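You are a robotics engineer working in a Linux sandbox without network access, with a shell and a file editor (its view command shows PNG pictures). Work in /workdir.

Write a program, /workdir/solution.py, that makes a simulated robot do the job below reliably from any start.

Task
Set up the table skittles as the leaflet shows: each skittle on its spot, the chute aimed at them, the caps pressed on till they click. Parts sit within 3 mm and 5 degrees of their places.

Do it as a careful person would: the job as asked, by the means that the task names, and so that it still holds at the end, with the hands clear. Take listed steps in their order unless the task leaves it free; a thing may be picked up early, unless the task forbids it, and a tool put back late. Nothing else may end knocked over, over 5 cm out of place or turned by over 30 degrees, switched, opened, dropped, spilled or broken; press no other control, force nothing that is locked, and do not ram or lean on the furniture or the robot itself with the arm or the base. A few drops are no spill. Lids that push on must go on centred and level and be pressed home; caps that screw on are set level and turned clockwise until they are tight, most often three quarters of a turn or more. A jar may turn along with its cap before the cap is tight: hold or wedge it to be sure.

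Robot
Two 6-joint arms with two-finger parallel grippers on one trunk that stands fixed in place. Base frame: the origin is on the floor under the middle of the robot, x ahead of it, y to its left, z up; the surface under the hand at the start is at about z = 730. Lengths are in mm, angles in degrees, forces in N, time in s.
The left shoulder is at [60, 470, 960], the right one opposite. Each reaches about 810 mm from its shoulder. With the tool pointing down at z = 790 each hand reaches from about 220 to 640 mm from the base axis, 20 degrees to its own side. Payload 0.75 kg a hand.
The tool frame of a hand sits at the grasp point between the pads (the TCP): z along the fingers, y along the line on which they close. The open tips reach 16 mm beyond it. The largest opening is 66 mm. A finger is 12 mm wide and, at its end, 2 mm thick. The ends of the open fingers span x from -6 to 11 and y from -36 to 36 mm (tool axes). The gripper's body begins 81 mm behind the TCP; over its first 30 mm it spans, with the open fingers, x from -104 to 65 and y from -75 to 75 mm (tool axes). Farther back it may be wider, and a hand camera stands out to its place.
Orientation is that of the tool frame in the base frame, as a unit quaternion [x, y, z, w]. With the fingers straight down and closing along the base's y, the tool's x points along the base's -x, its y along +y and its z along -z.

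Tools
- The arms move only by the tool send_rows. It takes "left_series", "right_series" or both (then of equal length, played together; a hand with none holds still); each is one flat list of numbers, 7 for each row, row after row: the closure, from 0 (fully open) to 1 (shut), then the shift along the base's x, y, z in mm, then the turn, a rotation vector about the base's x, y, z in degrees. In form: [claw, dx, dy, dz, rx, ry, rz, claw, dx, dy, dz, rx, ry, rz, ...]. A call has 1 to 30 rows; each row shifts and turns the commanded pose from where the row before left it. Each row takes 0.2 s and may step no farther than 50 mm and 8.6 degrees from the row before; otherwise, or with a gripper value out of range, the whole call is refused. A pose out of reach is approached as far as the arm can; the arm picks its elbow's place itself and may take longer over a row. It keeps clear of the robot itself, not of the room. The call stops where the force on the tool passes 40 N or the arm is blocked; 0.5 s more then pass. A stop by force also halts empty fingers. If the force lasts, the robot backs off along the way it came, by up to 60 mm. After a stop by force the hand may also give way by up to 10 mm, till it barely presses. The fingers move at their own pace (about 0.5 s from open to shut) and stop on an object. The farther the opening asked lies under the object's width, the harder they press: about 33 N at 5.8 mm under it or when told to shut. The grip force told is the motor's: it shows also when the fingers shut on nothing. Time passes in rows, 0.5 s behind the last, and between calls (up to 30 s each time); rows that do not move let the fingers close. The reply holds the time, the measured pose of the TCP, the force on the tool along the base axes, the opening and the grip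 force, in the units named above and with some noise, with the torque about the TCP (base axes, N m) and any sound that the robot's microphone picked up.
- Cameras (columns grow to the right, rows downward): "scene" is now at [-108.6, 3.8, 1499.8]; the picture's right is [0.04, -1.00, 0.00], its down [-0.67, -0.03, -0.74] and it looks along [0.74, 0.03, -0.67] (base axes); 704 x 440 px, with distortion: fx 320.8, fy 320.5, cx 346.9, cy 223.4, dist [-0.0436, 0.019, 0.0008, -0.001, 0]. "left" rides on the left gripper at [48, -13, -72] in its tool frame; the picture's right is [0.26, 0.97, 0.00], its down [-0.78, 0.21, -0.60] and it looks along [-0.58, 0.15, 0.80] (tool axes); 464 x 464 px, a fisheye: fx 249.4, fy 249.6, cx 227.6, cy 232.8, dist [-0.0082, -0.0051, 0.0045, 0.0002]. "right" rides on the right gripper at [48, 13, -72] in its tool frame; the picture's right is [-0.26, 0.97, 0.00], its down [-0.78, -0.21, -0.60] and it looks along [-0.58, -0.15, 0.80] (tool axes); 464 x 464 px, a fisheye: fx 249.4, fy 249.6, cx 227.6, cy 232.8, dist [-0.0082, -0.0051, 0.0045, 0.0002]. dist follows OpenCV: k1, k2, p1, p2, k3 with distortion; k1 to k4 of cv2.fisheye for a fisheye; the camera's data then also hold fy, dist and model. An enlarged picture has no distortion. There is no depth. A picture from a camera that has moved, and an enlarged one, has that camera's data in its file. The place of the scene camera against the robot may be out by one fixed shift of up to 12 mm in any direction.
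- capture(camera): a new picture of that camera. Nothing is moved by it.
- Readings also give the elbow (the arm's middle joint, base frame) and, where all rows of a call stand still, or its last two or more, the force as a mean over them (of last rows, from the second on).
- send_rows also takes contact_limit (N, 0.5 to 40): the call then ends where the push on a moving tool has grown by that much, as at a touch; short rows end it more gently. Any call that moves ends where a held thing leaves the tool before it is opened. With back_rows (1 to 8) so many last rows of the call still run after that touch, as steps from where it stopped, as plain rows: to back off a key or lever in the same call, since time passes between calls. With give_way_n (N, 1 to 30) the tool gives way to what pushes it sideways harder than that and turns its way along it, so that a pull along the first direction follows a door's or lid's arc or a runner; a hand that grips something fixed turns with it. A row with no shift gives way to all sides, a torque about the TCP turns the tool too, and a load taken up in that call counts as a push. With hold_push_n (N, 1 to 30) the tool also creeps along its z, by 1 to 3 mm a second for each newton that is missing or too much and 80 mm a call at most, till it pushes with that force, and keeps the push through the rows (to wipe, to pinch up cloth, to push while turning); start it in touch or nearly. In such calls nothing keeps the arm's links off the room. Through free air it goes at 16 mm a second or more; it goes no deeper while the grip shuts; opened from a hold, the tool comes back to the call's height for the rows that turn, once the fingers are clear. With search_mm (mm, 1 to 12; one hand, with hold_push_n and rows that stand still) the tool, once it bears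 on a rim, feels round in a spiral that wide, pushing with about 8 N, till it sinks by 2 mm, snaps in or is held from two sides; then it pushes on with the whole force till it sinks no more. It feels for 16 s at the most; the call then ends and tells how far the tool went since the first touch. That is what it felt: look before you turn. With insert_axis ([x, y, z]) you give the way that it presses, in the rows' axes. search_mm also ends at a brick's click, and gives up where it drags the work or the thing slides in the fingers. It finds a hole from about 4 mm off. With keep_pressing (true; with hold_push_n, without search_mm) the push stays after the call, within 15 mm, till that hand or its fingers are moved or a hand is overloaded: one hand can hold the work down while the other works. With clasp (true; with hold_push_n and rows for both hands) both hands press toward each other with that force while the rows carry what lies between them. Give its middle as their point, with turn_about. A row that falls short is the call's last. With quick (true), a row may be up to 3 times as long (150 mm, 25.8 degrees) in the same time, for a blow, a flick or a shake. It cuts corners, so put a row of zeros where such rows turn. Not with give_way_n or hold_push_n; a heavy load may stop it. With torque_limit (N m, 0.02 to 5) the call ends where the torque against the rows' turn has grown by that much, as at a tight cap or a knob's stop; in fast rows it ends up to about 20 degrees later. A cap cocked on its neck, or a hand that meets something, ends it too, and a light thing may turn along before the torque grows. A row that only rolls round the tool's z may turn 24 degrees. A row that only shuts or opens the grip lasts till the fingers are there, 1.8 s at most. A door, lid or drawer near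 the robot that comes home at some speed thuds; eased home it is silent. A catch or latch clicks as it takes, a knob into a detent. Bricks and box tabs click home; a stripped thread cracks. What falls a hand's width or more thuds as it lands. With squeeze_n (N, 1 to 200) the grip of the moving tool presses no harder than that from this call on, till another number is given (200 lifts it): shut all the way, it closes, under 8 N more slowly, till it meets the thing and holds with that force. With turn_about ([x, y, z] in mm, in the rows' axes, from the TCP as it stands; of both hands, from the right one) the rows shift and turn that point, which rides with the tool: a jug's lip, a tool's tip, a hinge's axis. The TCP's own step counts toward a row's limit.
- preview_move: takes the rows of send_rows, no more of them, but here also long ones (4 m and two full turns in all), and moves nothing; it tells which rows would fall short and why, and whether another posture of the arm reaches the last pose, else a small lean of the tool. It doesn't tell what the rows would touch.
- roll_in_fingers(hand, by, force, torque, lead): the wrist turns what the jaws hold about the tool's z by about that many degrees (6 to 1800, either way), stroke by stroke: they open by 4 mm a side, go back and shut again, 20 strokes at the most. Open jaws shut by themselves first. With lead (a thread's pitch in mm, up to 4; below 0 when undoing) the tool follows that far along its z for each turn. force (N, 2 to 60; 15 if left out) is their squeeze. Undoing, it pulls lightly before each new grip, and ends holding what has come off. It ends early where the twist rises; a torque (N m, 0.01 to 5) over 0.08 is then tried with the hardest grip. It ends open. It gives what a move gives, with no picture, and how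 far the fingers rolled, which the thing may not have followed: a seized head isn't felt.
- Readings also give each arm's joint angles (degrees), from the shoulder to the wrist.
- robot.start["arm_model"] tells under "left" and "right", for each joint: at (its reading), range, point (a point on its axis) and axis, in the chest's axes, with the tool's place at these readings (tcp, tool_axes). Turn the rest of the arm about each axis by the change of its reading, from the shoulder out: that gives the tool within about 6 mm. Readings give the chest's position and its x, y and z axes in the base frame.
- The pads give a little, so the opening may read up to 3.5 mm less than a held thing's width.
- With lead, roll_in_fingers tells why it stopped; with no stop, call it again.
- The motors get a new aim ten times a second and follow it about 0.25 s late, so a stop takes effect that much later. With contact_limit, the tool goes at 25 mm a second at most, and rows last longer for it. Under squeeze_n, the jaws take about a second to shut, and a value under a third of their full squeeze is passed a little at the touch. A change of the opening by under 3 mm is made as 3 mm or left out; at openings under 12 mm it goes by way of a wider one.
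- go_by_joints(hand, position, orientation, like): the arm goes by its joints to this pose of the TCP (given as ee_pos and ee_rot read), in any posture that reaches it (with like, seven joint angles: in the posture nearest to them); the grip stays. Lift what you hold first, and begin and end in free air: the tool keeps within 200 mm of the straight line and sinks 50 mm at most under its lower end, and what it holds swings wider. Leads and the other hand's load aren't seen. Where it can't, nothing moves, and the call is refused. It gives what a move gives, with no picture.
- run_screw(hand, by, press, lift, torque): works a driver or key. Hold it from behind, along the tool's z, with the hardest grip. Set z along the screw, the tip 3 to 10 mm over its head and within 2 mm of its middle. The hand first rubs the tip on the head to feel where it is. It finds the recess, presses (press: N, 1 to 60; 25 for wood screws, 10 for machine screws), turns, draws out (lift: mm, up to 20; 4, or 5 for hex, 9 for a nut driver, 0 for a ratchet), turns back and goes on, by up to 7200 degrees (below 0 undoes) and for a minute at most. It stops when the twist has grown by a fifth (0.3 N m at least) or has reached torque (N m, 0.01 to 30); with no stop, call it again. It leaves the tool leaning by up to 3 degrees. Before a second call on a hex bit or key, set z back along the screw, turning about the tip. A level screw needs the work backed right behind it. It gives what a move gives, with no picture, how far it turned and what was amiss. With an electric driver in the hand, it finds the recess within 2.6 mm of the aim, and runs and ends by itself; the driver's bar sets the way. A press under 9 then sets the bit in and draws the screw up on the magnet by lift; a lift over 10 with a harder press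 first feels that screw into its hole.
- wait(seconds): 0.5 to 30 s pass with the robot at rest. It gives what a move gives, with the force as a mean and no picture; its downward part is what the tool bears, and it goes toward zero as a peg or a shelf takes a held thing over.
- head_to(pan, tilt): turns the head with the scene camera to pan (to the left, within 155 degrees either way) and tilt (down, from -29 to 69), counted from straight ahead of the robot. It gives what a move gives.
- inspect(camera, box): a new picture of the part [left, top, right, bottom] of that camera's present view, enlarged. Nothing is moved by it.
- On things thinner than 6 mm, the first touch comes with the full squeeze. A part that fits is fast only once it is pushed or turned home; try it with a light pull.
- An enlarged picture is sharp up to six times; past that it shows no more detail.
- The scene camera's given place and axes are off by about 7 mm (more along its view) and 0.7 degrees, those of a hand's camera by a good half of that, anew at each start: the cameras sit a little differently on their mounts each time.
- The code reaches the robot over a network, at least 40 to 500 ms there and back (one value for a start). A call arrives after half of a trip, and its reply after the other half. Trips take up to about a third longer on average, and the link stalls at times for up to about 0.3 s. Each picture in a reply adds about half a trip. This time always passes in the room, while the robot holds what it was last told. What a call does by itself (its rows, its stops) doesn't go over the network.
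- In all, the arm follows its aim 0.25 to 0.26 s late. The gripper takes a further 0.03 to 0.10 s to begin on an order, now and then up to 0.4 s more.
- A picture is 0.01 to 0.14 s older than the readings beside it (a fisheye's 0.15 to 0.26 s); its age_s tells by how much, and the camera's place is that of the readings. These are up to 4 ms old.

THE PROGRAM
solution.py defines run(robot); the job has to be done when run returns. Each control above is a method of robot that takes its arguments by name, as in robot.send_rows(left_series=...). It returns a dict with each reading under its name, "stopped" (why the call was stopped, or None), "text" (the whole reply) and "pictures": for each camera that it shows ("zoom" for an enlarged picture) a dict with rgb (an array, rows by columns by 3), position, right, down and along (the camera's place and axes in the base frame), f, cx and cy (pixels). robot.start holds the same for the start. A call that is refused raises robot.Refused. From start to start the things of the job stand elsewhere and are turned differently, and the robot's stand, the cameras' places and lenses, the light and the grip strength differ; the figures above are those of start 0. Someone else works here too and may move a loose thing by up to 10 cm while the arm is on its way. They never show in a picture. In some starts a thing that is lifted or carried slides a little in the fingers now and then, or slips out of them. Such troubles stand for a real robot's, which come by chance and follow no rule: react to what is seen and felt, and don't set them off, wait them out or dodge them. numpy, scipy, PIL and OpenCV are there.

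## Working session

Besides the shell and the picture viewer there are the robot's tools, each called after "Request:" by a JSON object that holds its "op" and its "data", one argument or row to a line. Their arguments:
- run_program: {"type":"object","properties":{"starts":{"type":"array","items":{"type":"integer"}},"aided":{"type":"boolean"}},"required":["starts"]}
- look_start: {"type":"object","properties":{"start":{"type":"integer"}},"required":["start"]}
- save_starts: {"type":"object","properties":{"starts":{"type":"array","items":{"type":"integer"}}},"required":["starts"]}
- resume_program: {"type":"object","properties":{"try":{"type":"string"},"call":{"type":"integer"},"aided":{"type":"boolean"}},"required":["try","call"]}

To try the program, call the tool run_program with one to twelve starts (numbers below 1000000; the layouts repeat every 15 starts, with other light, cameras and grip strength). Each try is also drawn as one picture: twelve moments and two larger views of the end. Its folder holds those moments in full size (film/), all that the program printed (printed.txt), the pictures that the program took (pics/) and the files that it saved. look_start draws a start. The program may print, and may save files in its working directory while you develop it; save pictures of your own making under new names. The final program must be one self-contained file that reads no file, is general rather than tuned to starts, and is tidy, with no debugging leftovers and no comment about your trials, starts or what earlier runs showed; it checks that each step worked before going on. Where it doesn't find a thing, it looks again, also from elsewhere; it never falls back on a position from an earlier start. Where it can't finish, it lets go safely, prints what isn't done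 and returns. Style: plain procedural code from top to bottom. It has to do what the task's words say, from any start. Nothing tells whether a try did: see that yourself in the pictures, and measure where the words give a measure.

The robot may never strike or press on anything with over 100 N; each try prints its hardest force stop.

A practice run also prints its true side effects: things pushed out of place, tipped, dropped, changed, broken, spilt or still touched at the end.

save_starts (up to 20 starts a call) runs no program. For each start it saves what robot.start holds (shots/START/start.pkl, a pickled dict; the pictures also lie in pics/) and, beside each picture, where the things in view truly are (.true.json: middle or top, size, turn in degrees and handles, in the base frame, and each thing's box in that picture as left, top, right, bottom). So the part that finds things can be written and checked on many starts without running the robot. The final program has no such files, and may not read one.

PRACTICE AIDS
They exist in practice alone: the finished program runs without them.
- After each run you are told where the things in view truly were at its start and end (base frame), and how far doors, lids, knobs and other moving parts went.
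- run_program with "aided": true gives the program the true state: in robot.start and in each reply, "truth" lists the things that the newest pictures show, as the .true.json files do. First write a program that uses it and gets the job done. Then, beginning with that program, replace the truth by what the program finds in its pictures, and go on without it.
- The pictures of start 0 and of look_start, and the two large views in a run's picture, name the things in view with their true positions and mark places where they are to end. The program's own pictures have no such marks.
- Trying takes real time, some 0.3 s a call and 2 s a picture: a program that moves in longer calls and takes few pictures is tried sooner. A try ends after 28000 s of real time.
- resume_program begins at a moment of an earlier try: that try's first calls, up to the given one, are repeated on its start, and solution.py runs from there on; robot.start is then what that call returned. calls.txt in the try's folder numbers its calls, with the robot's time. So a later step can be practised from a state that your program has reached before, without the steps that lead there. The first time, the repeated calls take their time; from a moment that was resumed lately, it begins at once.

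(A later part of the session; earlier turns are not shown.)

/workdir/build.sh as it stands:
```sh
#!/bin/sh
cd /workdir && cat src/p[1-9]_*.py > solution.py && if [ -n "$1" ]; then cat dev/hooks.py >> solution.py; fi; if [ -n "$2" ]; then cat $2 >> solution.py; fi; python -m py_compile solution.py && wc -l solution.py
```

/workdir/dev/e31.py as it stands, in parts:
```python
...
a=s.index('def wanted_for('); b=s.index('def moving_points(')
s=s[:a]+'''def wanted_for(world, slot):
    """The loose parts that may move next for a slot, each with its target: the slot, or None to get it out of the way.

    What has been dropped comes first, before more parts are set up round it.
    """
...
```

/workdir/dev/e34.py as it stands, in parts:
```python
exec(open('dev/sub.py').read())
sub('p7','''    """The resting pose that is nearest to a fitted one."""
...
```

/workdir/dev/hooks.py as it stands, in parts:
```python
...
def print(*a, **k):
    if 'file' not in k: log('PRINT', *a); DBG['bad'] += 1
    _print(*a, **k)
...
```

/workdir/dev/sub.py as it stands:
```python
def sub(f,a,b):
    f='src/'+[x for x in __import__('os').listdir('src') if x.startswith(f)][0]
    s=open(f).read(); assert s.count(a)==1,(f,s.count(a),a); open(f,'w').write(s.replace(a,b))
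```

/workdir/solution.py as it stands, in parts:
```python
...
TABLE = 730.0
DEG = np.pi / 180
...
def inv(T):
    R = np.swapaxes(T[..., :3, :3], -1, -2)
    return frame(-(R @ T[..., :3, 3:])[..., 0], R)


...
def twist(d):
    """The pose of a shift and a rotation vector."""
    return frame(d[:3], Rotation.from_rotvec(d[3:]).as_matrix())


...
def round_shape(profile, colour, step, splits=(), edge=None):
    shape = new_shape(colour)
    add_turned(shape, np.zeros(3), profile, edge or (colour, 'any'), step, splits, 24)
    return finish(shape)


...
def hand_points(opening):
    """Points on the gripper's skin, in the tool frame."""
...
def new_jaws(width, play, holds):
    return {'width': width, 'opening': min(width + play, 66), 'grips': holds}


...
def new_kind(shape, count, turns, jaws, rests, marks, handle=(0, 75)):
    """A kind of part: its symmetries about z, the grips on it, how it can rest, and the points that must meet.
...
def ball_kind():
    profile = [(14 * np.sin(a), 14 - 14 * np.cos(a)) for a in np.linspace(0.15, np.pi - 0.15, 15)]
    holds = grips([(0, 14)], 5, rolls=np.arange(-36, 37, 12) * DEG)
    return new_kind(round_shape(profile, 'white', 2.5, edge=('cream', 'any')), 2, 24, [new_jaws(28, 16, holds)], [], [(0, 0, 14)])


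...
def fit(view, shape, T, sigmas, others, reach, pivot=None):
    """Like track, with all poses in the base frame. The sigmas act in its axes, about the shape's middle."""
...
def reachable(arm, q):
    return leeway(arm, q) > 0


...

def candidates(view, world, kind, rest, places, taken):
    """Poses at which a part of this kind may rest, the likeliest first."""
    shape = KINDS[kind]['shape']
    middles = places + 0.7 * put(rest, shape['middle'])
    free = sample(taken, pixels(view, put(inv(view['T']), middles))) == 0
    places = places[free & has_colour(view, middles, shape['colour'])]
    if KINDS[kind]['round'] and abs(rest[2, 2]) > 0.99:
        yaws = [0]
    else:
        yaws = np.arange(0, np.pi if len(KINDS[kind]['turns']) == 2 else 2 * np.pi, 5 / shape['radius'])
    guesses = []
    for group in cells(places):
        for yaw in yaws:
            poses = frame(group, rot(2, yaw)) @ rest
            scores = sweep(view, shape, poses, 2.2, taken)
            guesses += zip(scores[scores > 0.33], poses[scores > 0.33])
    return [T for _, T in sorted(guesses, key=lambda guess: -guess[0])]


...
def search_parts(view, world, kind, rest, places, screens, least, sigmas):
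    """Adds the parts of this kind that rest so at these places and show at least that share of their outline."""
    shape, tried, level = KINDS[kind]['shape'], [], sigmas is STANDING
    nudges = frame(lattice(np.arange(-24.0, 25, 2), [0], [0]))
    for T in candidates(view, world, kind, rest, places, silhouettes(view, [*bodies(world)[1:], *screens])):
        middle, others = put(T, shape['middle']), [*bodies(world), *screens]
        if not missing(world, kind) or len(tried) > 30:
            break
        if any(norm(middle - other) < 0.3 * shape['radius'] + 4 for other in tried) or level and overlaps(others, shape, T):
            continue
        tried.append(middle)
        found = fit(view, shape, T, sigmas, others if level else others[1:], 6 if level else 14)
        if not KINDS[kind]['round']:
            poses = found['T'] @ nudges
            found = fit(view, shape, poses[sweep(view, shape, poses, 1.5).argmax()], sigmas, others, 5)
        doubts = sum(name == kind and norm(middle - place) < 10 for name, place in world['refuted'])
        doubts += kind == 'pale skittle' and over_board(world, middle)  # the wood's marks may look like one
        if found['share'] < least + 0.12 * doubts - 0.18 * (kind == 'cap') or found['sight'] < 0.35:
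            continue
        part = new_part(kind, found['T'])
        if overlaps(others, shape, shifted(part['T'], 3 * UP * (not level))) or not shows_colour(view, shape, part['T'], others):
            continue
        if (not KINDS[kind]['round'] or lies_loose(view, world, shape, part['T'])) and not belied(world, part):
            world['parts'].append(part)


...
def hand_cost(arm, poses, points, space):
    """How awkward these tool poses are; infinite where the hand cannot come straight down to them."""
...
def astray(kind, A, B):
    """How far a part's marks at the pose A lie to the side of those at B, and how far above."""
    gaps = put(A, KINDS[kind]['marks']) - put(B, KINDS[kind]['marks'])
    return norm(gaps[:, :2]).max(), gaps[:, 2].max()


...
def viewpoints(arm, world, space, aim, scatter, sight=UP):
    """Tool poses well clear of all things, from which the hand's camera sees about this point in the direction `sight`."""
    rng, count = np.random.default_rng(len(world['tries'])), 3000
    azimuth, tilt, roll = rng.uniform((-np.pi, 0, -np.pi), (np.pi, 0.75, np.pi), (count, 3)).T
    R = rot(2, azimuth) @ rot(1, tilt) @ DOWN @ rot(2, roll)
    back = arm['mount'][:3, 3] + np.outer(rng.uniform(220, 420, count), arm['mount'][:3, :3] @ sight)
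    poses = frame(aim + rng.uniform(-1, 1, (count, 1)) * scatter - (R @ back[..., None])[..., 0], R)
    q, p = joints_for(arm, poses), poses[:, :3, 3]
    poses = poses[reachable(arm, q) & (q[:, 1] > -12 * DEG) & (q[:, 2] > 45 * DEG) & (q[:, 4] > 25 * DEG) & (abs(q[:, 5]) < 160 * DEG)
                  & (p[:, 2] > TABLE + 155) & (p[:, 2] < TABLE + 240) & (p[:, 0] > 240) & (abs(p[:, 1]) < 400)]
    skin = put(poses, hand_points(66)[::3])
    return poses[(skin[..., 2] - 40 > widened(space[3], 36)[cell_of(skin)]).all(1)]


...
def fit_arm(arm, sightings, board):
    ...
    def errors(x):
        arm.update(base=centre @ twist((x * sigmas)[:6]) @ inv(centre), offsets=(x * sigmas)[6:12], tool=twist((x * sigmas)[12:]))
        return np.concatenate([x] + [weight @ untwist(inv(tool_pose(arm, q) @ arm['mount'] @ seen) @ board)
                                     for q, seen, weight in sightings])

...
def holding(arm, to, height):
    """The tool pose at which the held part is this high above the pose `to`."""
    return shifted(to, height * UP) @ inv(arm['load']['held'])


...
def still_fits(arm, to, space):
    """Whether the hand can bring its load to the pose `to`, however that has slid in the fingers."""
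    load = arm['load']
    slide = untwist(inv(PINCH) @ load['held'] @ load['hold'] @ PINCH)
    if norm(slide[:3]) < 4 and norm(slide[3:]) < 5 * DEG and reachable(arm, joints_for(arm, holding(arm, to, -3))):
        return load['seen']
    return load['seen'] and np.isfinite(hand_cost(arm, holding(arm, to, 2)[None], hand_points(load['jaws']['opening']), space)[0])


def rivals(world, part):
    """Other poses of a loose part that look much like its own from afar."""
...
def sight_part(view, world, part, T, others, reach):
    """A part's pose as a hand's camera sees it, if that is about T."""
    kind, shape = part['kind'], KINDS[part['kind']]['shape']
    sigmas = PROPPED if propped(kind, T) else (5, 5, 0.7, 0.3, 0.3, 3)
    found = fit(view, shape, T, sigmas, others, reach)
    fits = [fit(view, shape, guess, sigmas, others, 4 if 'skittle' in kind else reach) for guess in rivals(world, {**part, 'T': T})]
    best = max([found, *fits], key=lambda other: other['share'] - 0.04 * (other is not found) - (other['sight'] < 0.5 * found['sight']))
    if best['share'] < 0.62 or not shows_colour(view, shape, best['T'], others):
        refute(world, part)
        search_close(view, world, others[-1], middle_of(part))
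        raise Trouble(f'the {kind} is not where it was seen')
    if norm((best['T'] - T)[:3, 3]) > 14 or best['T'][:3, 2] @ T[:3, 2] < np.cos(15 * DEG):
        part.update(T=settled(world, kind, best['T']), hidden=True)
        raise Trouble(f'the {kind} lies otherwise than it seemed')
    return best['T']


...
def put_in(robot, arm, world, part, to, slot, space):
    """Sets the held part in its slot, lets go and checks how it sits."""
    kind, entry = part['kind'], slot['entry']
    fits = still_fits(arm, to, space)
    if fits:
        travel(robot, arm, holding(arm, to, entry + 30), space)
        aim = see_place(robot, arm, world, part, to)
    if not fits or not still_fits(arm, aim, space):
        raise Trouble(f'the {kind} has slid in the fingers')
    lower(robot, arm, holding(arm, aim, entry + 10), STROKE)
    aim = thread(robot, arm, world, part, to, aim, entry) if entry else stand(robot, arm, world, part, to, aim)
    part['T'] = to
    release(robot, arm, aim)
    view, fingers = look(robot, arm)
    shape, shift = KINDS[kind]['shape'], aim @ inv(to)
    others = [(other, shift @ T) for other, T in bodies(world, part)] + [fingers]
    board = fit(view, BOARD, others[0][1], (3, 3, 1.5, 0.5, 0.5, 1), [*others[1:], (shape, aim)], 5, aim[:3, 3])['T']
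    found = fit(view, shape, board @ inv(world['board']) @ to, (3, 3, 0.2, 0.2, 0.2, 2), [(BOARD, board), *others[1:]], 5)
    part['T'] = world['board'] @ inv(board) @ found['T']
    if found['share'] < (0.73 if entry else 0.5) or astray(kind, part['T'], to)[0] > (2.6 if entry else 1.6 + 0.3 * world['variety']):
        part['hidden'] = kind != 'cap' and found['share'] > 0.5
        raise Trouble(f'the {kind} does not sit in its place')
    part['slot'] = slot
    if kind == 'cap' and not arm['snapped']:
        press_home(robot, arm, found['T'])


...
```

```bash
cd /workdir && python - <<'E'
import ast,re,collections
s=open('solution.py').read()
t=ast.parse(s)
names=collections.Counter(n.id for n in ast.walk(t) if isinstance(n,ast.Name) and isinstance(n.ctx,ast.Load))
for n in t.body:
    if isinstance(n,ast.FunctionDef) and not names[n.name]: print('unused def',n.name)
    if isinstance(n,ast.Assign):
        for x in ast.walk(n):
            if isinstance(x,ast.Name) and isinstance(x.ctx,ast.Store) and not names[x.id]: print('unused',x.id)
    if isinstance(n,ast.FunctionDef):
        loads={x.id for x in ast.walk(n) if isinstance(x,ast.Name) and isinstance(x.ctx,ast.Load)}
        st={x.id for x in ast.walk(n) if isinstance(x,ast.Name) and isinstance(x.ctx,ast.Store)}|{a.arg for a in n.args.args}
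        u=st-loads-{'_'}
        if u: print(n.name,u)
L=[len(l) for l in s.split('\n')]
print(max(L),sum(l>120 for l in L),sum(l>130 for l in L))
for i,l in enumerate(s.split('\n')):
    if len(l)>128: print(i+1,len(l),l.strip()[:70])
print(re.findall(r'open\(|pickle|truth|start \d|debug',s))
E
grep -n '^# ----' -B2 solution.py | head -60
```

```text
candidates {'world'}
unused def run
136 35 4
367 130 return new_kind(round_shape(profile, 'white', 2.5, edge=('cream', 'any
888 129 return put(T, np.vstack([corners.mean(0) + s * (corners - corners.mean
947 129 if overlaps(others, shape, shifted(part['T'], 3 * UP * (not level))) o
971 129 search_missing(view, world, region, [(way, least, STANDING) for least 
1176 129 loose = sorted((part for part in world['parts'] if not part['slot']), 
1367 134 poses = poses[reachable(arm, q) & (q[:, 1] > -12 * DEG) & (q[:, 2] > 4
1391 130 arm.update(base=centre @ twist((x * sigmas)[:6]) @ inv(centre), offset
1513 130 return load['seen'] and np.isfinite(hand_cost(arm, holding(arm, to, 2)
1532 132 fits = [fit(view, shape, guess, sigmas, others, 4 if 'skittle' in kind
1533 136 best = max([found, *fits], key=lambda other: other['share'] - 0.04 * (
1731 134 if found['share'] < (0.73 if entry else 0.5) or astray(kind, part['T']
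[]
25-
26-
27:# ---------------------------------------------------------------- poses
--
94-def lattice(*axes):
95-    return np.stack(np.meshgrid(*axes, indexing='ij'), -1).reshape(-1, len(axes))
96:# ---------------------------------------------------------------- shapes
--
394-    *[new_slot(6, 'ball', middle + 2.4 * UP) for middle in RINGS],
395-]
396:# ---------------------------------------------------------------- pictures
--
597-
598-
599:# ---------------------------------------------------------------- the arm
--
773-
774-
775:# ---------------------------------------------------------------- finding the things
--
1006-
1007-
1008:# ---------------------------------------------------------------- planning
--
1258-
1259-
1260:# ---------------------------------------------------------------- surveying and calibrating
--
1440-
1441-
1442:# ---------------------------------------------------------------- picking and placing
--
1774-
1775-
1776:# ---------------------------------------------------------------- the job
```

```bash
cd /workdir && cp -r src dev/src_031 && cat dev/sub.py && python - <<'E'
exec(open('dev/sub.py').read())
import glob
for p in ('p1','p2'):
    f=glob.glob(f'src/{p}_*.py')[0]
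    s=open(f).read().rstrip('\n')+'\n\n\n'
    open(f,'w').write(s)
sub('p5',"def candidates(view, world, kind, rest, places, taken):","def candidates(view, kind, rest, places, taken):")
sub('p5',"candidates(view, world, kind, rest, places, silh","candidates(view, kind, rest, places, silh")
sub('p7',"""    poses = poses[reachable(arm, q) & (q[:, 1] > -12 * DEG) & (q[:, 2] > 45 * DEG) & (q[:, 4] > 25 * DEG) & (abs(q[:, 5]) < 160 * DEG)
                  & (p[:, 2] > TABLE + 155) & (p[:, 2] < TABLE + 240) & (p[:, 0] > 240) & (abs(p[:, 1]) < 400)]
""","""    easy = (q[:, 1] > -12 * DEG) & (q[:, 2] > 45 * DEG) & (q[:, 4] > 25 * DEG) & (abs(q[:, 5]) < 160 * DEG)
    central = (p[:, 2] > TABLE + 155) & (p[:, 2] < TABLE + 240) & (p[:, 0] > 240) & (abs(p[:, 1]) < 400)
    poses = poses[reachable(arm, q) & easy & central]
""")
sub('p7',"""        arm.update(base=centre @ twist((x * sigmas)[:6]) @ inv(centre), offsets=(x * sigmas)[6:12], tool=twist((x * sigmas)[12:]))
""","""        base, offsets, tool = (x * sigmas).reshape(3, 6)
        arm.update(base=centre @ twist(base) @ inv(centre), offsets=offsets, tool=twist(tool))
""")
sub('p8',"""    fits = [fit(view, shape, guess, sigmas, others, 4 if 'skittle' in kind else reach) for guess in rivals(world, {**part, 'T': T})]
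    best = max([found, *fits], key=lambda other: other['share'] - 0.04 * (other is not found) - (other['sight'] < 0.5 * found['sight']))
""","""    fits = [fit(view, shape, guess, sigmas, others, 4 if 'skittle' in kind else reach)
            for guess in rivals(world, {**part, 'T': T})]
    best = max([found, *fits],
               key=lambda other: other['share'] - 0.04 * (other is not found) - (other['sight'] < 0.5 * found['sight']))
""")
sub('p8',"""    if found['share'] < (0.73 if entry else 0.5) or astray(kind, part['T'], to)[0] > (2.6 if entry else 1.6 + 0.3 * world['variety']):
""","""    least, play_left = (0.73, 2.6) if entry else (0.5, 1.6 + 0.3 * world['variety'])
    if found['share'] < least or astray(kind, part['T'], to)[0] > play_left:
""".replace('play_left','allowed'))
sub('p8',"""    return load['seen'] and np.isfinite(hand_cost(arm, holding(arm, to, 2)[None], hand_points(load['jaws']['opening']), space)[0])
""","""    cost = hand_cost(arm, holding(arm, to, 2)[None], hand_points(load['jaws']['opening']), space)[0]
    return load['seen'] and np.isfinite(cost)
""")
sub('p2',"""    return new_kind(round_shape(profile, 'white', 2.5, edge=('cream', 'any')), 2, 24, [new_jaws(28, 16, holds)], [], [(0, 0, 14)])
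""","""    shape = round_shape(profile, 'white', 2.5, edge=('cream', 'any'))
    return new_kind(shape, 2, 24, [new_jaws(28, 16, holds)], [], [(0, 0, 14)])
""")
E
grep -n 'candidates' dev/*.py | head; ./build.sh && diff <(cat dev/src_031/p*.py) solution.py; tail -3 solution.py
```

```text
def sub(f,a,b):
    f='src/'+[x for x in __import__('os').listdir('src') if x.startswith(f)][0]
    s=open(f).read(); assert s.count(a)==1,(f,s.count(a),a); open(f,'w').write(s.replace(a,b))
dev/e30.py:20:    for T in candidates(view, world, kind, rest, places, silhouettes(view, [*bodies(world)[1:], *screens])):
dev/solution_016.py:772:def candidates(view, world, kind, rest, places, taken):
dev/solution_016.py:818:    for T in candidates(view, world, kind, rest, places, silhouettes(view, [*bodies(world)[1:], *screens])):
1888 solution.py
95a96,97
> 
> 
367c369,370
<     return new_kind(round_shape(profile, 'white', 2.5, edge=('cream', 'any')), 2, 24, [new_jaws(28, 16, holds)], [], [(0, 0, 14)])
---
>     shape = round_shape(profile, 'white', 2.5, edge=('cream', 'any'))
>     return new_kind(shape, 2, 24, [new_jaws(28, 16, holds)], [], [(0, 0, 14)])
395a399,400
> 
> 
868c873
< def candidates(view, world, kind, rest, places, taken):
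---
> def candidates(view, kind, rest, places, taken):
931c936
<     for T in candidates(view, world, kind, rest, places, silhouettes(view, [*bodies(world)[1:], *screens])):
---
>     for T in candidates(view, kind, rest, places, silhouettes(view, [*bodies(world)[1:], *screens])):
1367,1368c1372,1374
<     poses = poses[reachable(arm, q) & (q[:, 1] > -12 * DEG) & (q[:, 2] > 45 * DEG) & (q[:, 4] > 25 * DEG) & (abs(q[:, 5]) < 160 * DEG)
<                   & (p[:, 2] > TABLE + 155) & (p[:, 2] < TABLE + 240) & (p[:, 0] > 240) & (abs(p[:, 1]) < 400)]
---
>     easy = (q[:, 1] > -12 * DEG) & (q[:, 2] > 45 * DEG) & (q[:, 4] > 25 * DEG) & (abs(q[:, 5]) < 160 * DEG)
>     central = (p[:, 2] > TABLE + 155) & (p[:, 2] < TABLE + 240) & (p[:, 0] > 240) & (abs(p[:, 1]) < 400)
>     poses = poses[reachable(arm, q) & easy & central]
1391c1397,1398
<         arm.update(base=centre @ twist((x * sigmas)[:6]) @ inv(centre), offsets=(x * sigmas)[6:12], tool=twist((x * sigmas)[12:]))
---
>         base, offsets, tool = (x * sigmas).reshape(3, 6)
>         arm.update(base=centre @ twist(base) @ inv(centre), offsets=offsets, tool=twist(tool))
1513c1520,1521
<     return load['seen'] and np.isfinite(hand_cost(arm, holding(arm, to, 2)[None], hand_points(load['jaws']['opening']), space)[0])
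---
>     cost = hand_cost(arm, holding(arm, to, 2)[None], hand_points(load['jaws']['opening']), space)[0]
>     return load['seen'] and np.isfinite(cost)
1532,1533c1540,1543
<     fits = [fit(view, shape, guess, sigmas, others, 4 if 'skittle' in kind else reach) for guess in rivals(world, {**part, 'T': T})]
<     best = max([found, *fits], key=lambda other: other['share'] - 0.04 * (other is not found) - (other['sight'] < 0.5 * found['sight']))
---
>     fits = [fit(view, shape, guess, sigmas, others, 4 if 'skittle' in kind else reach)
>             for guess in rivals(world, {**part, 'T': T})]
>     best = max([found, *fits],
>                key=lambda other: other['share'] - 0.04 * (other is not found) - (other['sight'] < 0.5 * found['sight']))
1731c1741,1742
<     if found['share'] < (0.73 if entry else 0.5) or astray(kind, part['T'], to)[0] > (2.6 if entry else 1.6 + 0.3 * world['variety']):
---
>     least, allowed = (0.73, 2.6) if entry else (0.5, 1.6 + 0.3 * world['variety'])
>     if found['share'] < least or astray(kind, part['T'], to)[0] > allowed:
        else:
            return print(f"nothing is set up: the {arm['hand']} hand's true place is not known")
    work(robot, arms, world)
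```

Request:
{"op": "run_program", "data": {
  "starts": [172,173,174,175,176,177,178,179,180,181,182,183],
  "aided": false
}}

```text
start 172: the program ran to its end; ended at 2138 s after 976 calls; force stops 0; side effects: none; picture: runs/032_start172/film.png
truly, at the start (base frame, mm): skittle board middle [489.0, -78.0, 759.0], turned -86.0 degrees; side rail middle [631.0, 38.0, 745.0], turned -88.0 degrees; side rail middle [663.0, -206.0, 745.0], turned -92.0 degrees; green back board middle [687.0, -423.0, 755.0], turned 89.0 degrees; red chute middle [680.0, 277.0, 762.0], turned -145.0 degrees; pale skittle middle [503.0, 242.0, 766.0], turned 88.0 degrees; pale skittle middle [502.0, 312.0, 766.0], turned 158.0 degrees; pale skittle middle [440.0, 388.0, 766.0], turned 63.0 degrees; pale skittle middle [572.0, 197.0, 766.0], turned 166.0 degrees; red skittle middle [647.0, 185.0, 766.0], turned -98.0 degrees; pale skittle middle [566.0, 350.0, 766.0], turned -147.0 degrees; pale skittle middle [322.0, 89.0, 766.0], turned -119.0 degrees; pale skittle middle [298.0, 205.0, 766.0], turned -152.0 degrees; pale skittle middle [447.0, 204.0, 766.0], turned -3.0 degrees; cream ball middle [625.0, -365.0, 744.0], turned -81.0 degrees; cream ball middle [383.0, -392.0, 744.0], turned 3.0 degrees
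truly, at the end (base frame, mm): skittle board middle [489.0, -78.0, 759.0], turned -86.0 degrees; side rail middle [580.0, -183.0, 763.0], turned -87.0 degrees; side rail middle [412.0, -193.0, 763.0], turned -87.0 degrees; green back board middle [501.0, -283.0, 773.0], turned -176.0 degrees; red chute middle [482.0, 33.0, 780.0], turned -86.0 degrees; pale skittle middle [526.0, -220.0, 784.0], turned 136.0 degrees; pale skittle middle [499.0, -249.0, 784.0], turned 9.0 degrees; pale skittle middle [440.0, -197.0, 784.0], turned -114.0 degrees; pale skittle middle [523.0, -163.0, 784.0], turned 21.0 degrees; red skittle middle [495.0, -193.0, 784.0], turned -50.0 degrees; pale skittle middle [470.0, -224.0, 784.0], turned 36.0 degrees; pale skittle middle [553.0, -189.0, 784.0], turned -115.0 degrees; pale skittle middle [467.0, -166.0, 784.0], turned 121.0 degrees; pale skittle middle [494.0, -137.0, 784.0], turned -166.0 degrees; cream ball middle [547.0, -4.0, 764.0], turned -49.0 degrees; cream ball middle [423.0, -12.0, 764.0], turned 172.0 degrees
the pale skittle does not sit in its place
the pale skittle does not sit in its place
the skittles are set up

start 173: the program ran to its end; ended at 2122 s after 906 calls; force stops 0; side effects: none; picture: runs/032_start173/film.png
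truly, at the start (base frame, mm): skittle board middle [472.0, -101.0, 759.0], turned -89.0 degrees; side rail middle [654.0, 80.0, 745.0], turned -79.0 degrees; side rail middle [652.0, -148.0, 745.0], turned -90.0 degrees; green back board middle [715.0, -359.0, 755.0], turned -151.0 degrees; red chute middle [658.0, 365.0, 762.0], turned -140.0 degrees; pale skittle middle [393.0, 170.0, 766.0], turned -119.0 degrees; pale skittle middle [453.0, 269.0, 766.0], turned -32.0 degrees; pale skittle middle [357.0, 342.0, 766.0], turned -98.0 degrees; pale skittle middle [596.0, 234.0, 766.0], turned -88.0 degrees; red skittle middle [507.0, 247.0, 766.0], turned 146.0 degrees; pale skittle middle [477.0, 345.0, 766.0], turned 90.0 degrees; pale skittle middle [435.0, 177.0, 766.0], turned -178.0 degrees; pale skittle middle [380.0, 226.0, 766.0], turned 36.0 degrees; pale skittle middle [371.0, 390.0, 766.0], turned -50.0 degrees; cream ball middle [659.0, -485.0, 744.0], turned 136.0 degrees; cream ball middle [437.0, -433.0, 744.0], turned 171.0 degrees
truly, at the end (base frame, mm): skittle board middle [472.0, -101.0, 759.0], turned -89.0 degrees; side rail middle [556.0, -210.0, 763.0], turned 91.0 degrees; side rail middle [389.0, -212.0, 763.0], turned -90.0 degrees; green back board middle [474.0, -306.0, 773.0], turned 1.0 degrees; red chute middle [470.0, 11.0, 780.0], turned -89.0 degrees; pale skittle middle [500.0, -186.0, 784.0], turned -58.0 degrees; pale skittle middle [443.0, -188.0, 784.0], turned 150.0 degrees; pale skittle middle [445.0, -245.0, 784.0], turned 24.0 degrees; pale skittle middle [501.0, -243.0, 784.0], turned -146.0 degrees; red skittle middle [473.0, -216.0, 784.0], turned -32.0 degrees; pale skittle middle [473.0, -272.0, 784.0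], turned -44.0 degrees; pale skittle middle [529.0, -214.0, 784.0], turned 94.0 degrees; pale skittle middle [473.0, -158.0, 784.0], turned -8.0 degrees; pale skittle middle [415.0, -216.0, 784.0], turned 132.0 degrees; cream ball middle [409.0, -31.0, 764.0], turned 90.0 degrees; cream ball middle [533.0, -30.0, 764.0], turned -11.0 degrees
the skittles are set up

start 174: the program ran to its end; ended at 2047 s after 901 calls; force stops 0; side effects: none; picture: runs/032_start174/film.png
truly, at the start (base frame, mm): skittle board middle [523.0, -71.0, 759.0], turned -88.0 degrees; side rail middle [661.0, 55.0, 745.0], turned -90.0 degrees; side rail middle [666.0, -227.0, 745.0], turned -86.0 degrees; green back board middle [279.0, -387.0, 755.0], turned -96.0 degrees; red chute middle [749.0, 365.0, 762.0], turned -36.0 degrees; pale skittle middle [436.0, 213.0, 766.0], turned -83.0 degrees; pale skittle middle [499.0, 213.0, 766.0], turned -179.0 degrees; pale skittle middle [516.0, 303.0, 766.0], turned -140.0 degrees; pale skittle middle [564.0, 221.0, 766.0], turned 9.0 degrees; red skittle middle [637.0, 213.0, 766.0], turned 23.0 degrees; pale skittle middle [606.0, 325.0, 766.0], turned -25.0 degrees; pale skittle middle [298.0, 94.0, 766.0], turned -90.0 degrees; pale skittle middle [321.0, 267.0, 766.0], turned -93.0 degrees; pale skittle middle [306.0, 186.0, 766.0], turned -74.0 degrees; cream ball middle [658.0, -373.0, 744.0], turned -89.0 degrees; cream ball middle [692.0, -428.0, 744.0], turned -120.0 degrees
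truly, at the end (base frame, mm): skittle board middle [523.0, -71.0, 759.0], turned -88.0 degrees; side rail middle [611.0, -177.0, 763.0], turned 92.0 degrees; side rail middle [444.0, -184.0, 763.0], turned -88.0 degrees; green back board middle [532.0, -276.0, 773.0], turned -178.0 degrees; red chute middle [519.0, 40.0, 780.0], turned -87.0 degrees; pale skittle middle [556.0, -213.0, 784.0], turned 144.0 degrees; pale skittle middle [555.0, -156.0, 784.0], turned -13.0 degrees; pale skittle middle [529.0, -243.0, 784.0], turned -93.0 degrees; pale skittle middle [525.0, -129.0, 784.0], turned 86.0 degrees; red skittle middle [527.0, -185.0, 784.0], turned 69.0 degrees; pale skittle middle [471.0, -188.0, 784.0], turned 67.0 degrees; pale skittle middle [585.0, -183.0, 784.0], turned -103.0 degrees; pale skittle middle [500.0, -216.0, 784.0], turned 88.0 degrees; pale skittle middle [498.0, -158.0, 784.0], turned -162.0 degrees; cream ball middle [583.0, 1.0, 764.0], turned -100.0 degrees; cream ball middle [459.0, -4.0, 764.0], turned -133.0 degrees
the skittles are set up

start 175: the program ran to its end; ended at 2322 s after 966 calls; force stops 0; side effects: none; picture: runs/032_start175/film.png
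truly, at the start (base frame, mm): skittle board middle [410.0, -90.0, 759.0], turned -102.0 degrees; side rail middle [599.0, 63.0, 745.0], turned -98.0 degrees; side rail middle [658.0, -187.0, 745.0], turned -85.0 degrees; green back board middle [735.0, -424.0, 755.0], turned 37.0 degrees; red chute middle [749.0, 352.0, 762.0], turned -84.0 degrees; pale skittle middle [515.0, 187.0, 766.0], turned -104.0 degrees; pale skittle middle [610.0, 322.0, 766.0], turned -165.0 degrees; pale skittle middle [515.0, 361.0, 766.0], turned 117.0 degrees; pale skittle middle [662.0, 163.0, 766.0], turned -41.0 degrees; red skittle middle [488.0, 233.0, 766.0], turned -36.0 degrees; pale skittle middle [656.0, 370.0, 766.0], turned -18.0 degrees; pale skittle middle [366.0, 202.0, 766.0], turned 24.0 degrees; pale skittle middle [408.0, 282.0, 766.0], turned 100.0 degrees; pale skittle middle [561.0, 403.0, 766.0], turned -91.0 degrees; cream ball middle [518.0, -446.0, 744.0], turned 77.0 degrees; cream ball middle [304.0, -459.0, 744.0], turned 150.0 degrees
truly, at the end (base frame, mm): skittle board middle [410.0, -90.0, 759.0], turned -102.0 degrees; side rail middle [468.0, -216.0, 763.0], turned -102.0 degrees; side rail middle [304.0, -181.0, 763.0], turned 78.0 degrees; green back board middle [365.0, -291.0, 773.0], turned 168.0 degrees; red chute middle [432.0, 19.0, 780.0], turned -102.0 degrees; pale skittle middle [419.0, -182.0, 784.0], turned 6.0 degrees; pale skittle middle [407.0, -238.0, 784.0], turned 2.0 degrees; pale skittle middle [329.0, -192.0, 784.0], turned 30.0 degrees; pale skittle middle [439.0, -215.0, 784.0], turned 112.0 degrees; red skittle middle [385.0, -204.0, 784.0], turned -138.0 degrees; pale skittle middle [373.0, -258.0, 784.0],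 turned 46.0 degrees; pale skittle middle [398.0, -148.0, 784.0], turned 88.0 degrees; pale skittle middle [364.0, -168.0, 784.0], turned -122.0 degrees; pale skittle middle [351.0, -226.0, 784.0], turned -58.0 degrees; cream ball middle [485.0, -35.0, 764.0], turned 159.0 degrees; cream ball middle [364.0, -9.0, 764.0], turned -57.0 degrees
the pale skittle does not sit in its place
the pale skittle does not sit in its place
the pale skittle does not sit in its place
the skittles are set up

start 176: the program ran to its end; ended at 2558 s after 997 calls; force stops 0; side effects: none; picture: runs/032_start176/film.png
truly, at the start (base frame, mm): skittle board middle [523.0, -63.0, 759.0], turned -91.0 degrees; side rail middle [660.0, 55.0, 745.0], turned -90.0 degrees; side rail middle [660.0, -195.0, 745.0], turned -90.0 degrees; green back board middle [710.0, -374.0, 755.0], turned 178.0 degrees; red chute middle [724.0, 261.0, 762.0], turned -61.0 degrees; pale skittle middle [581.0, 226.0, 766.0], turned -105.0 degrees; pale skittle middle [500.0, 188.0, 766.0], turned -96.0 degrees; pale skittle middle [441.0, 379.0, 766.0], turned -114.0 degrees; pale skittle middle [529.0, 298.0, 766.0], turned -114.0 degrees; red skittle middle [632.0, 334.0, 766.0], turned -147.0 degrees; pale skittle middle [537.0, 372.0, 766.0], turned -71.0 degrees; pale skittle middle [363.0, 172.0, 766.0], turned 77.0 degrees; pale skittle middle [421.0, 256.0, 766.0], turned -37.0 degrees; pale skittle middle [433.0, 334.0, 766.0], turned 164.0 degrees; cream ball middle [333.0, -131.0, 744.0], turned 65.0 degrees; cream ball middle [726.0, -314.0, 744.0], turned -88.0 degrees
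truly, at the end (base frame, mm): skittle board middle [523.0, -63.0, 759.0], turned -91.0 degrees; side rail middle [606.0, -173.0, 763.0], turned 89.0 degrees; side rail middle [438.0, -172.0, 763.0], turned -91.0 degrees; green back board middle [521.0, -267.0, 773.0], turned 179.0 degrees; red chute middle [524.0, 48.0, 780.0], turned -91.0 degrees; pale skittle middle [522.0, -121.0, 784.0], turned -59.0 degrees; pale skittle middle [579.0, -178.0, 784.0], turned 113.0 degrees; pale skittle middle [464.0, -177.0, 784.0], turned 65.0 degrees; pale skittle middle [493.0, -149.0, 784.0], turned 66.0 degrees; red skittle middle [521.0, -178.0, 784.0], turned -102.0 degrees; pale skittle middle [493.0, -206.0, 784.0], turned 109.0 degrees; pale skittle middle [550.0, -150.0, 784.0], turned -48.0 degrees; pale skittle middle [552.0, -205.0, 784.0], turned -172.0 degrees; pale skittle middle [520.0, -235.0, 784.0], turned -32.0 degrees; cream ball middle [586.0, 7.0, 764.0], turned 143.0 degrees; cream ball middle [462.0, 8.0, 764.0], turned -103.0 degrees
the pale skittle does not sit in its place
the pale skittle does not sit in its place
the pale skittle does not sit in its place
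the pale skittle does not sit in its place
the skittles are set up

start 177: the program ran to its end; ended at 2056 s after 904 calls; force stops 0; side effects: none; picture: runs/032_start177/film.png
truly, at the start (base frame, mm): skittle board middle [415.0, -60.0, 759.0], turned -92.0 degrees; side rail middle [629.0, 91.0, 745.0], turned -95.0 degrees; side rail middle [567.0, -158.0, 745.0], turned -104.0 degrees; green back board middle [394.0, -490.0, 755.0], turned 2.0 degrees; red chute middle [678.0, 298.0, 762.0], turned 63.0 degrees; pale skittle middle [576.0, 142.0, 766.0], turned 106.0 degrees; pale skittle middle [343.0, 237.0, 766.0], turned -78.0 degrees; pale skittle middle [508.0, 307.0, 766.0], turned -89.0 degrees; pale skittle middle [549.0, 200.0, 766.0], turned -88.0 degrees; red skittle middle [503.0, 221.0, 766.0], turned -106.0 degrees; pale skittle middle [576.0, 276.0, 766.0], turned -107.0 degrees; pale skittle middle [443.0, 205.0, 766.0], turned -102.0 degrees; pale skittle middle [461.0, 262.0, 766.0], turned -14.0 degrees; pale skittle middle [293.0, 207.0, 766.0], turned -38.0 degrees; cream ball middle [748.0, -459.0, 744.0], turned -177.0 degrees; cream ball middle [573.0, -501.0, 744.0], turned -135.0 degrees
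truly, at the end (base frame, mm): skittle board middle [415.0, -60.0, 759.0], turned -92.0 degrees; side rail middle [495.0, -172.0, 763.0], turned 88.0 degrees; side rail middle [327.0, -167.0, 763.0], turned -92.0 degrees; green back board middle [408.0, -265.0, 773.0], turned -2.0 degrees; red chute middle [418.0, 51.0, 780.0], turned -92.0 degrees; pale skittle middle [468.0, -178.0, 784.0], turned -106.0 degrees; pale skittle middle [384.0, -146.0, 784.0], turned 42.0 degrees; pale skittle middle [355.0, -174.0, 784.0], turned 15.0 degrees; pale skittle middle [438.0, -204.0, 784.0], turned 16.0 degrees; red skittle middle [411.0, -175.0, 784.0], turned -105.0 degrees; pale skittle middle [381.0, -202.0, 784.0], turned 41.0 degrees; pale skittle middle [441.0, -148.0, 784.0], turned -177.0 degrees; pale skittle middle [411.0, -231.0, 784.0], turned -134.0 degrees; pale skittle middle [413.0, -119.0, 784.0], turned 65.0 degrees; cream ball middle [355.0, 12.0, 764.0], turned 141.0 degrees; cream ball middle [479.0, 8.0, 764.0], turned -33.0 degrees
the pale skittle does not sit in its place
the pale skittle does not sit in its place
the red skittle does not sit in its place
the pale skittle has slid in the fingers
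the skittles are set up

start 178: the program ran to its end; ended at 2068 s after 898 calls; force stops 0; side effects: none; picture: runs/032_start178/film.png
truly, at the start (base frame, mm): skittle board middle [516.0, -86.0, 759.0], turned -91.0 degrees; side rail middle [657.0, 75.0, 745.0], turned -90.0 degrees; side rail middle [665.0, -195.0, 745.0], turned -94.0 degrees; green back board middle [757.0, -375.0, 755.0], turned -157.0 degrees; red chute middle [706.0, 307.0, 762.0], turned 62.0 degrees; pale skittle middle [403.0, 215.0, 766.0], turned -7.0 degrees; pale skittle middle [482.0, 254.0, 766.0], turned -143.0 degrees; pale skittle middle [504.0, 342.0, 766.0], turned -115.0 degrees; pale skittle middle [575.0, 199.0, 766.0], turned -115.0 degrees; red skittle middle [557.0, 243.0, 766.0], turned 95.0 degrees; pale skittle middle [604.0, 246.0, 766.0], turned -100.0 degrees; pale skittle middle [369.0, 49.0, 766.0], turned -77.0 degrees; pale skittle middle [286.0, 225.0, 766.0], turned -156.0 degrees; pale skittle middle [411.0, 261.0, 766.0], turned -29.0 degrees; cream ball middle [503.0, -440.0, 744.0], turned -65.0 degrees; cream ball middle [328.0, -320.0, 744.0], turned -148.0 degrees
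truly, at the end (base frame, mm): skittle board middle [516.0, -86.0, 759.0], turned -91.0 degrees; side rail middle [597.0, -198.0, 763.0], turned 89.0 degrees; side rail middle [429.0, -193.0, 763.0], turned -91.0 degrees; green back board middle [511.0, -291.0, 773.0], turned 179.0 degrees; red chute middle [517.0, 25.0, 780.0], turned -91.0 degrees; pale skittle middle [515.0, -145.0, 784.0], turned -114.0 degrees; pale skittle middle [486.0, -172.0, 784.0], turned 26.0 degrees; pale skittle middle [457.0, -200.0, 784.0], turned 64.0 degrees; pale skittle middle [541.0, -173.0, 784.0], turned -71.0 degrees; red skittle middle [512.0, -200.0, 784.0], turned -117.0 degrees; pale skittle middle [542.0, -229.0, 784.0], turned -41.0 degrees; pale skittle middle [569.0, -201.0, 784.0], turned -3.0 degrees; pale skittle middle [485.0, -228.0, 784.0], turned 112.0 degrees; pale skittle middle [512.0, -258.0, 784.0], turned 15.0 degrees; cream ball middle [455.0, -14.0, 764.0], turned -37.0 degrees; cream ball middle [579.0, -17.0, 764.0], turned 26.0 degrees
the pale skittle does not sit in its place
the pale skittle does not sit in its place
the skittles are set up

start 179: the program ran to its end; ended at 2165 s after 867 calls; force stops 0; side effects: none; picture: runs/032_start179/film.png
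truly, at the start (base frame, mm): skittle board middle [525.0, -70.0, 759.0], turned -90.0 degrees; side rail middle [660.0, 55.0, 745.0], turned -90.0 degrees; side rail middle [657.0, -199.0, 745.0], turned -92.0 degrees; green back board middle [740.0, -443.0, 755.0], turned 124.0 degrees; red chute middle [698.0, 300.0, 762.0], turned -2.0 degrees; pale skittle middle [522.0, 179.0, 766.0], turned -97.0 degrees; pale skittle middle [489.0, 285.0, 766.0], turned -106.0 degrees; pale skittle middle [442.0, 342.0, 766.0], turned 40.0 degrees; pale skittle middle [529.0, 233.0, 766.0], turned -90.0 degrees; red skittle middle [643.0, 219.0, 766.0], turned 84.0 degrees; pale skittle middle [577.0, 234.0, 766.0], turned 147.0 degrees; pale skittle middle [401.0, 33.0, 766.0], turned -132.0 degrees; pale skittle middle [322.0, 225.0, 766.0], turned -175.0 degrees; pale skittle middle [535.0, 295.0, 766.0], turned 2.0 degrees; cream ball middle [356.0, -225.0, 744.0], turned -113.0 degrees; cream ball middle [485.0, -362.0, 744.0], turned 9.0 degrees
truly, at the end (base frame, mm): skittle board middle [525.0, -70.0, 759.0], turned -90.0 degrees; side rail middle [608.0, -181.0, 763.0], turned -90.0 degrees; side rail middle [441.0, -181.0, 763.0], turned -90.0 degrees; green back board middle [525.0, -276.0, 773.0], turned 180.0 degrees; red chute middle [524.0, 40.0, 780.0], turned -90.0 degrees; pale skittle middle [552.0, -156.0, 784.0], turned 9.0 degrees; pale skittle middle [523.0, -242.0, 784.0], turned 135.0 degrees; pale skittle middle [468.0, -184.0, 784.0], turned -139.0 degrees; pale skittle middle [524.0, -129.0, 784.0], turned 60.0 degrees; red skittle middle [525.0, -184.0, 784.0], turned 129.0 degrees; pale skittle middle [553.0, -213.0, 784.0], turned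 -48.0 degrees; pale skittle middle [581.0, -185.0, 784.0], turned -57.0 degrees; pale skittle middle [498.0, -157.0, 784.0], turned 110.0 degrees; pale skittle middle [496.0, -215.0, 784.0], turned -177.0 degrees; cream ball middle [587.0, 0.0, 764.0], turned 168.0 degrees; cream ball middle [463.0, 0.0, 764.0], turned 40.0 degrees
the skittles are set up

start 180: the program ran to its end; ended at 2153 s after 861 calls; force stops 0; side effects: none; picture: runs/032_start180/film.png
truly, at the start (base frame, mm): skittle board middle [525.0, -70.0, 759.0], turned -90.0 degrees; side rail middle [656.0, 55.0, 745.0], turned -92.0 degrees; side rail middle [663.0, -181.0, 745.0], turned -92.0 degrees; green back board middle [778.0, -389.0, 755.0], turned 44.0 degrees; red chute middle [733.0, 377.0, 762.0], turned 153.0 degrees; pale skittle middle [514.0, 222.0, 766.0], turned 55.0 degrees; pale skittle middle [459.0, 215.0, 766.0], turned 146.0 degrees; pale skittle middle [463.0, 317.0, 766.0], turned 124.0 degrees; pale skittle middle [585.0, 218.0, 766.0], turned -116.0 degrees; red skittle middle [638.0, 224.0, 766.0], turned -178.0 degrees; pale skittle middle [509.0, 290.0, 766.0], turned -72.0 degrees; pale skittle middle [362.0, 203.0, 766.0], turned 10.0 degrees; pale skittle middle [393.0, 139.0, 766.0], turned -105.0 degrees; pale skittle middle [287.0, 284.0, 766.0], turned -173.0 degrees; cream ball middle [518.0, -337.0, 744.0], turned -151.0 degrees; cream ball middle [366.0, -224.0, 744.0], turned -175.0 degrees
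truly, at the end (base frame, mm): skittle board middle [525.0, -70.0, 759.0], turned -90.0 degrees; side rail middle [609.0, -180.0, 763.0], turned -90.0 degrees; side rail middle [441.0, -180.0, 763.0], turned -90.0 degrees; green back board middle [524.0, -275.0, 773.0], turned 0.0 degrees; red chute middle [524.0, 41.0, 780.0], turned -90.0 degrees; pale skittle middle [552.0, -214.0, 784.0], turned -79.0 degrees; pale skittle middle [523.0, -128.0, 784.0], turned -62.0 degrees; pale skittle middle [495.0, -213.0, 784.0], turned -55.0 degrees; pale skittle middle [552.0, -157.0, 784.0], turned -71.0 degrees; red skittle middle [523.0, -185.0, 784.0], turned -132.0 degrees; pale skittle middle [523.0, -241.0, 784.0], turned 154.0 degrees; pale skittle middle [498.0, -157.0, 784.0], turned -52.0 degrees; pale skittle middle [582.0, -185.0, 784.0], turned -90.0 degrees; pale skittle middle [467.0, -185.0, 784.0], turned 23.0 degrees; cream ball middle [463.0, 0.0, 764.0], turned -146.0 degrees; cream ball middle [587.0, 0.0, 764.0], turned 106.0 degrees
the pale skittle does not sit in its place
the skittles are set up

start 181: the program ran to its end; ended at 2133 s after 994 calls; force stops 0; side effects: none; picture: runs/032_start181/film.png
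truly, at the start (base frame, mm): skittle board middle [521.0, -71.0, 759.0], turned -91.0 degrees; side rail middle [656.0, 72.0, 745.0], turned -84.0 degrees; side rail middle [659.0, -217.0, 745.0], turned 83.0 degrees; green back board middle [668.0, -497.0, 755.0], turned -93.0 degrees; red chute middle [656.0, 291.0, 762.0], turned -82.0 degrees; pale skittle middle [397.0, 201.0, 766.0], turned 0.0 degrees; pale skittle middle [442.0, 197.0, 766.0], turned -118.0 degrees; pale skittle middle [504.0, 181.0, 766.0], turned -83.0 degrees; pale skittle middle [605.0, 187.0, 766.0], turned -126.0 degrees; red skittle middle [522.0, 243.0, 766.0], turned -104.0 degrees; pale skittle middle [491.0, 325.0, 766.0], turned 83.0 degrees; pale skittle middle [342.0, 95.0, 766.0], turned -107.0 degrees; pale skittle middle [548.0, 304.0, 766.0], turned -109.0 degrees; pale skittle middle [468.0, 253.0, 766.0], turned -17.0 degrees; cream ball middle [469.0, -443.0, 744.0], turned -122.0 degrees; cream ball middle [545.0, -519.0, 744.0], turned 85.0 degrees
truly, at the end (base frame, mm): skittle board middle [521.0, -71.0, 759.0], turned -91.0 degrees; side rail middle [603.0, -183.0, 763.0], turned 89.0 degrees; side rail middle [435.0, -179.0, 763.0], turned 89.0 degrees; green back board middle [517.0, -276.0, 773.0], turned -1.0 degrees; red chute middle [524.0, 40.0, 780.0], turned -91.0 degrees; pale skittle middle [490.0, -158.0, 784.0], turned 179.0 degrees; pale skittle middle [546.0, -215.0, 784.0], turned 106.0 degrees; pale skittle middle [519.0, -129.0, 784.0], turned 51.0 degrees; pale skittle middle [575.0, -186.0, 784.0], turned -82.0 degrees; red skittle middle [518.0, -186.0, 784.0], turned 76.0 degrees; pale skittle middle [461.0, -185.0, 784.0], turned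 -98.0 degrees; pale skittle middle [548.0, -157.0, 784.0], turned 162.0 degrees; pale skittle middle [489.0, -214.0, 784.0], turned 71.0 degrees; pale skittle middle [518.0, -242.0, 784.0], turned -152.0 degrees; cream ball middle [584.0, -2.0, 764.0], turned 36.0 degrees; cream ball middle [460.0, 0.0, 764.0], turned -81.0 degrees
the cap is not where it was seen
the pale skittle does not sit in its place
the pale skittle does not sit in its place
the pale skittle does not sit in its place
the skittles are set up

start 182: the program ran to its end; ended at 1958 s after 733 calls; force stops 0; side effects: none; picture: runs/032_start182/film.png
truly, at the start (base frame, mm): skittle board middle [430.0, -71.0, 759.0], turned 78.0 degrees; side rail middle [628.0, -46.0, 745.0], turned -72.0 degrees; side rail middle [771.0, -410.0, 745.0], turned -105.0 degrees; green back board middle [650.0, -314.0, 755.0], turned 83.0 degrees; red chute middle [679.0, 330.0, 762.0], turned -58.0 degrees; pale skittle middle [488.0, 191.0, 766.0], turned 98.0 degrees; pale skittle middle [545.0, 304.0, 766.0], turned -14.0 degrees; pale skittle middle [462.0, 422.0, 766.0], turned 17.0 degrees; pale skittle middle [659.0, 174.0, 766.0], turned -60.0 degrees; red skittle middle [593.0, 231.0, 766.0], turned -10.0 degrees; pale skittle middle [539.0, 254.0, 766.0], turned -164.0 degrees; pale skittle middle [403.0, 230.0, 766.0], turned -103.0 degrees; pale skittle middle [318.0, 253.0, 766.0], turned 33.0 degrees; pale skittle middle [456.0, 244.0, 766.0], turned -131.0 degrees; cream ball middle [542.0, -542.0, 744.0], turned 120.0 degrees; cream ball middle [490.0, -520.0, 744.0], turned 113.0 degrees
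truly, at the end (base frame, mm): skittle board middle [430.0, -71.0, 759.0], turned 78.0 degrees; side rail middle [370.0, 53.0, 763.0], turned -102.0 degrees; side rail middle [534.0, 19.0, 763.0], turned -102.0 degrees; green back board middle [471.0, 130.0, 773.0], turned 168.0 degrees; red chute middle [407.0, -180.0, 780.0], turned 78.0 degrees; pale skittle middle [508.0, 30.0, 784.0], turned -154.0 degrees; pale skittle middle [430.0, 76.0, 784.0], turned 155.0 degrees; pale skittle middle [397.0, 52.0, 784.0], turned -177.0 degrees; pale skittle middle [465.0, 96.0, 784.0], turned -87.0 degrees; red skittle middle [453.0, 40.0, 784.0], turned 68.0 degrees; pale skittle middle [486.0, 64.0, 784.0], turned -116.0 degrees; pale skittle middle [476.0, 8.0, 784.0], turned 66.0 degrees; pale skittle middle [420.0, 19.0, 784.0], turned -160.0 degrees; pale skittle middle [443.0, -14.0, 784.0], turned 38.0 degrees; cream ball middle [355.0, -127.0, 764.0], turned 70.0 degrees; cream ball middle [476.0, -152.0, 764.0], turned -176.0 degrees
the skittles are set up

start 183: the program ran to its end; ended at 2314 s after 979 calls; force stops 0; side effects: none; picture: runs/032_start183/film.png
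truly, at the start (base frame, mm): skittle board middle [531.0, -76.0, 759.0], turned -90.0 degrees; side rail middle [739.0, 317.0, 745.0], turned -67.0 degrees; side rail middle [677.0, -202.0, 745.0], turned -91.0 degrees; green back board middle [713.0, -519.0, 755.0], turned -34.0 degrees; red chute middle [621.0, 342.0, 762.0], turned -96.0 degrees; pale skittle middle [622.0, 214.0, 766.0], turned -59.0 degrees; pale skittle middle [463.0, 182.0, 766.0], turned -97.0 degrees; pale skittle middle [507.0, 345.0, 766.0], turned -66.0 degrees; pale skittle middle [508.0, 244.0, 766.0], turned -116.0 degrees; red skittle middle [515.0, 291.0, 766.0], turned -102.0 degrees; pale skittle middle [537.0, 191.0, 766.0], turned -83.0 degrees; pale skittle middle [300.0, 19.0, 766.0], turned 89.0 degrees; pale skittle middle [323.0, 168.0, 766.0], turned 72.0 degrees; pale skittle middle [387.0, 192.0, 766.0], turned -62.0 degrees; cream ball middle [393.0, -215.0, 744.0], turned 101.0 degrees; cream ball middle [771.0, -396.0, 744.0], turned 130.0 degrees
truly, at the end (base frame, mm): skittle board middle [532.0, -76.0, 759.0], turned -90.0 degrees; side rail middle [616.0, -186.0, 763.0], turned 90.0 degrees; side rail middle [448.0, -186.0, 763.0], turned -90.0 degrees; green back board middle [533.0, -281.0, 773.0], turned 0.0 degrees; red chute middle [531.0, 35.0, 780.0], turned -90.0 degrees; pale skittle middle [560.0, -219.0, 784.0], turned 62.0 degrees; pale skittle middle [531.0, -134.0, 784.0], turned 53.0 degrees; pale skittle middle [474.0, -192.0, 784.0], turned 114.0 degrees; pale skittle middle [502.0, -220.0, 784.0], turned 65.0 degrees; red skittle middle [530.0, -191.0, 784.0], turned 19.0 degrees; pale skittle middle [560.0, -163.0, 784.0], turned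 36.0 degrees; pale skittle middle [589.0, -189.0, 784.0], turned -106.0 degrees; pale skittle middle [531.0, -248.0, 784.0], turned 44.0 degrees; pale skittle middle [504.0, -163.0, 784.0], turned -136.0 degrees; cream ball middle [593.0, -6.0, 764.0], turned 110.0 degrees; cream ball middle [469.0, -6.0, 764.0], turned 140.0 degrees
the pale skittle does not sit in its place
the skittles are set up
```

```bash
cd /workdir && cat dev/check.py && head -2 dev/truth031.txt; ls runs/032_start172 runs/032_start172/film | head -40; cp solution.py dev/solution_032_final.py
```

```text
# stdin lines: start | board x y yaw | 2 rails, back board, chute (x y) | 9 skittles | 2 balls
import sys, numpy as np
from scipy.optimize import least_squares
SP=np.array([[115+(i+j)*28.28,(i-j)*28.28] for i in (0,1,-1) for j in (0,1,-1)])
FIX=np.array([[110,84],[110,-84],[205,0],[-110,0]]); RG=np.array([[-70,62],[-70,-62]])
for line in sys.stdin:
    if not line.strip(): continue
    s,b,f,k,r=[np.array(x.split(),float) for x in line.split('|')]
    f,k,r=[x.reshape(-1,2) for x in (f,k,r)]
    def loc(p,P): c,s_=np.cos(p[2]),np.sin(p[2]); return (P-p[:2])@np.array([[c,-s_],[s_,c]])
    def err(p,P,Q): d=loc(p,P)[:,None]-Q; return d[np.arange(len(P)),np.linalg.norm(d,axis=2).argmin(1)]
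    p=least_squares(lambda p:np.r_[(p[:2]-b[:2])*2,err(p,f,FIX).ravel(),err(p,r,RG).ravel(),(p[2]-np.radians(b[2]))*60],[*b[:2],np.radians(b[2])],loss='soft_l1').x
    n=lambda e:np.linalg.norm(e,axis=1).round(1)
    print(int(s[0]),'fixed',n(err(p,f,FIX)),'skittles',n(err(p,k,SP)),'mean',err(p,k,SP).mean(0).round(1),'balls',n(err(p,r,RG)))
160|410 -90 -102|468 -216 305 -180 365 -291 432 18|419 -181 406 -237 330 -190 441 -215 384 -204 372 -259 398 -148 364 -169 351 -225|485 -35 364 -9
161|523 -62 -91|607 -173 439 -172 521 -267 524 49|522 -120 579 -178 463 -177 493 -148 522 -177 493 -205 551 -150 550 -206 522 -234|586 7 462 8
runs/032_start172:
calls.txt
film
film.png
pics
printed.txt
solution.py

runs/032_start172/film:
00_0s.png
01_78s.png
02_139s.png
03_229s.png
04_330s.png
05_516s.png
06_715s.png
07_1039s.png
08_1226s.png
09_1509s.png
10_1770s.png
11_2138s.png
```

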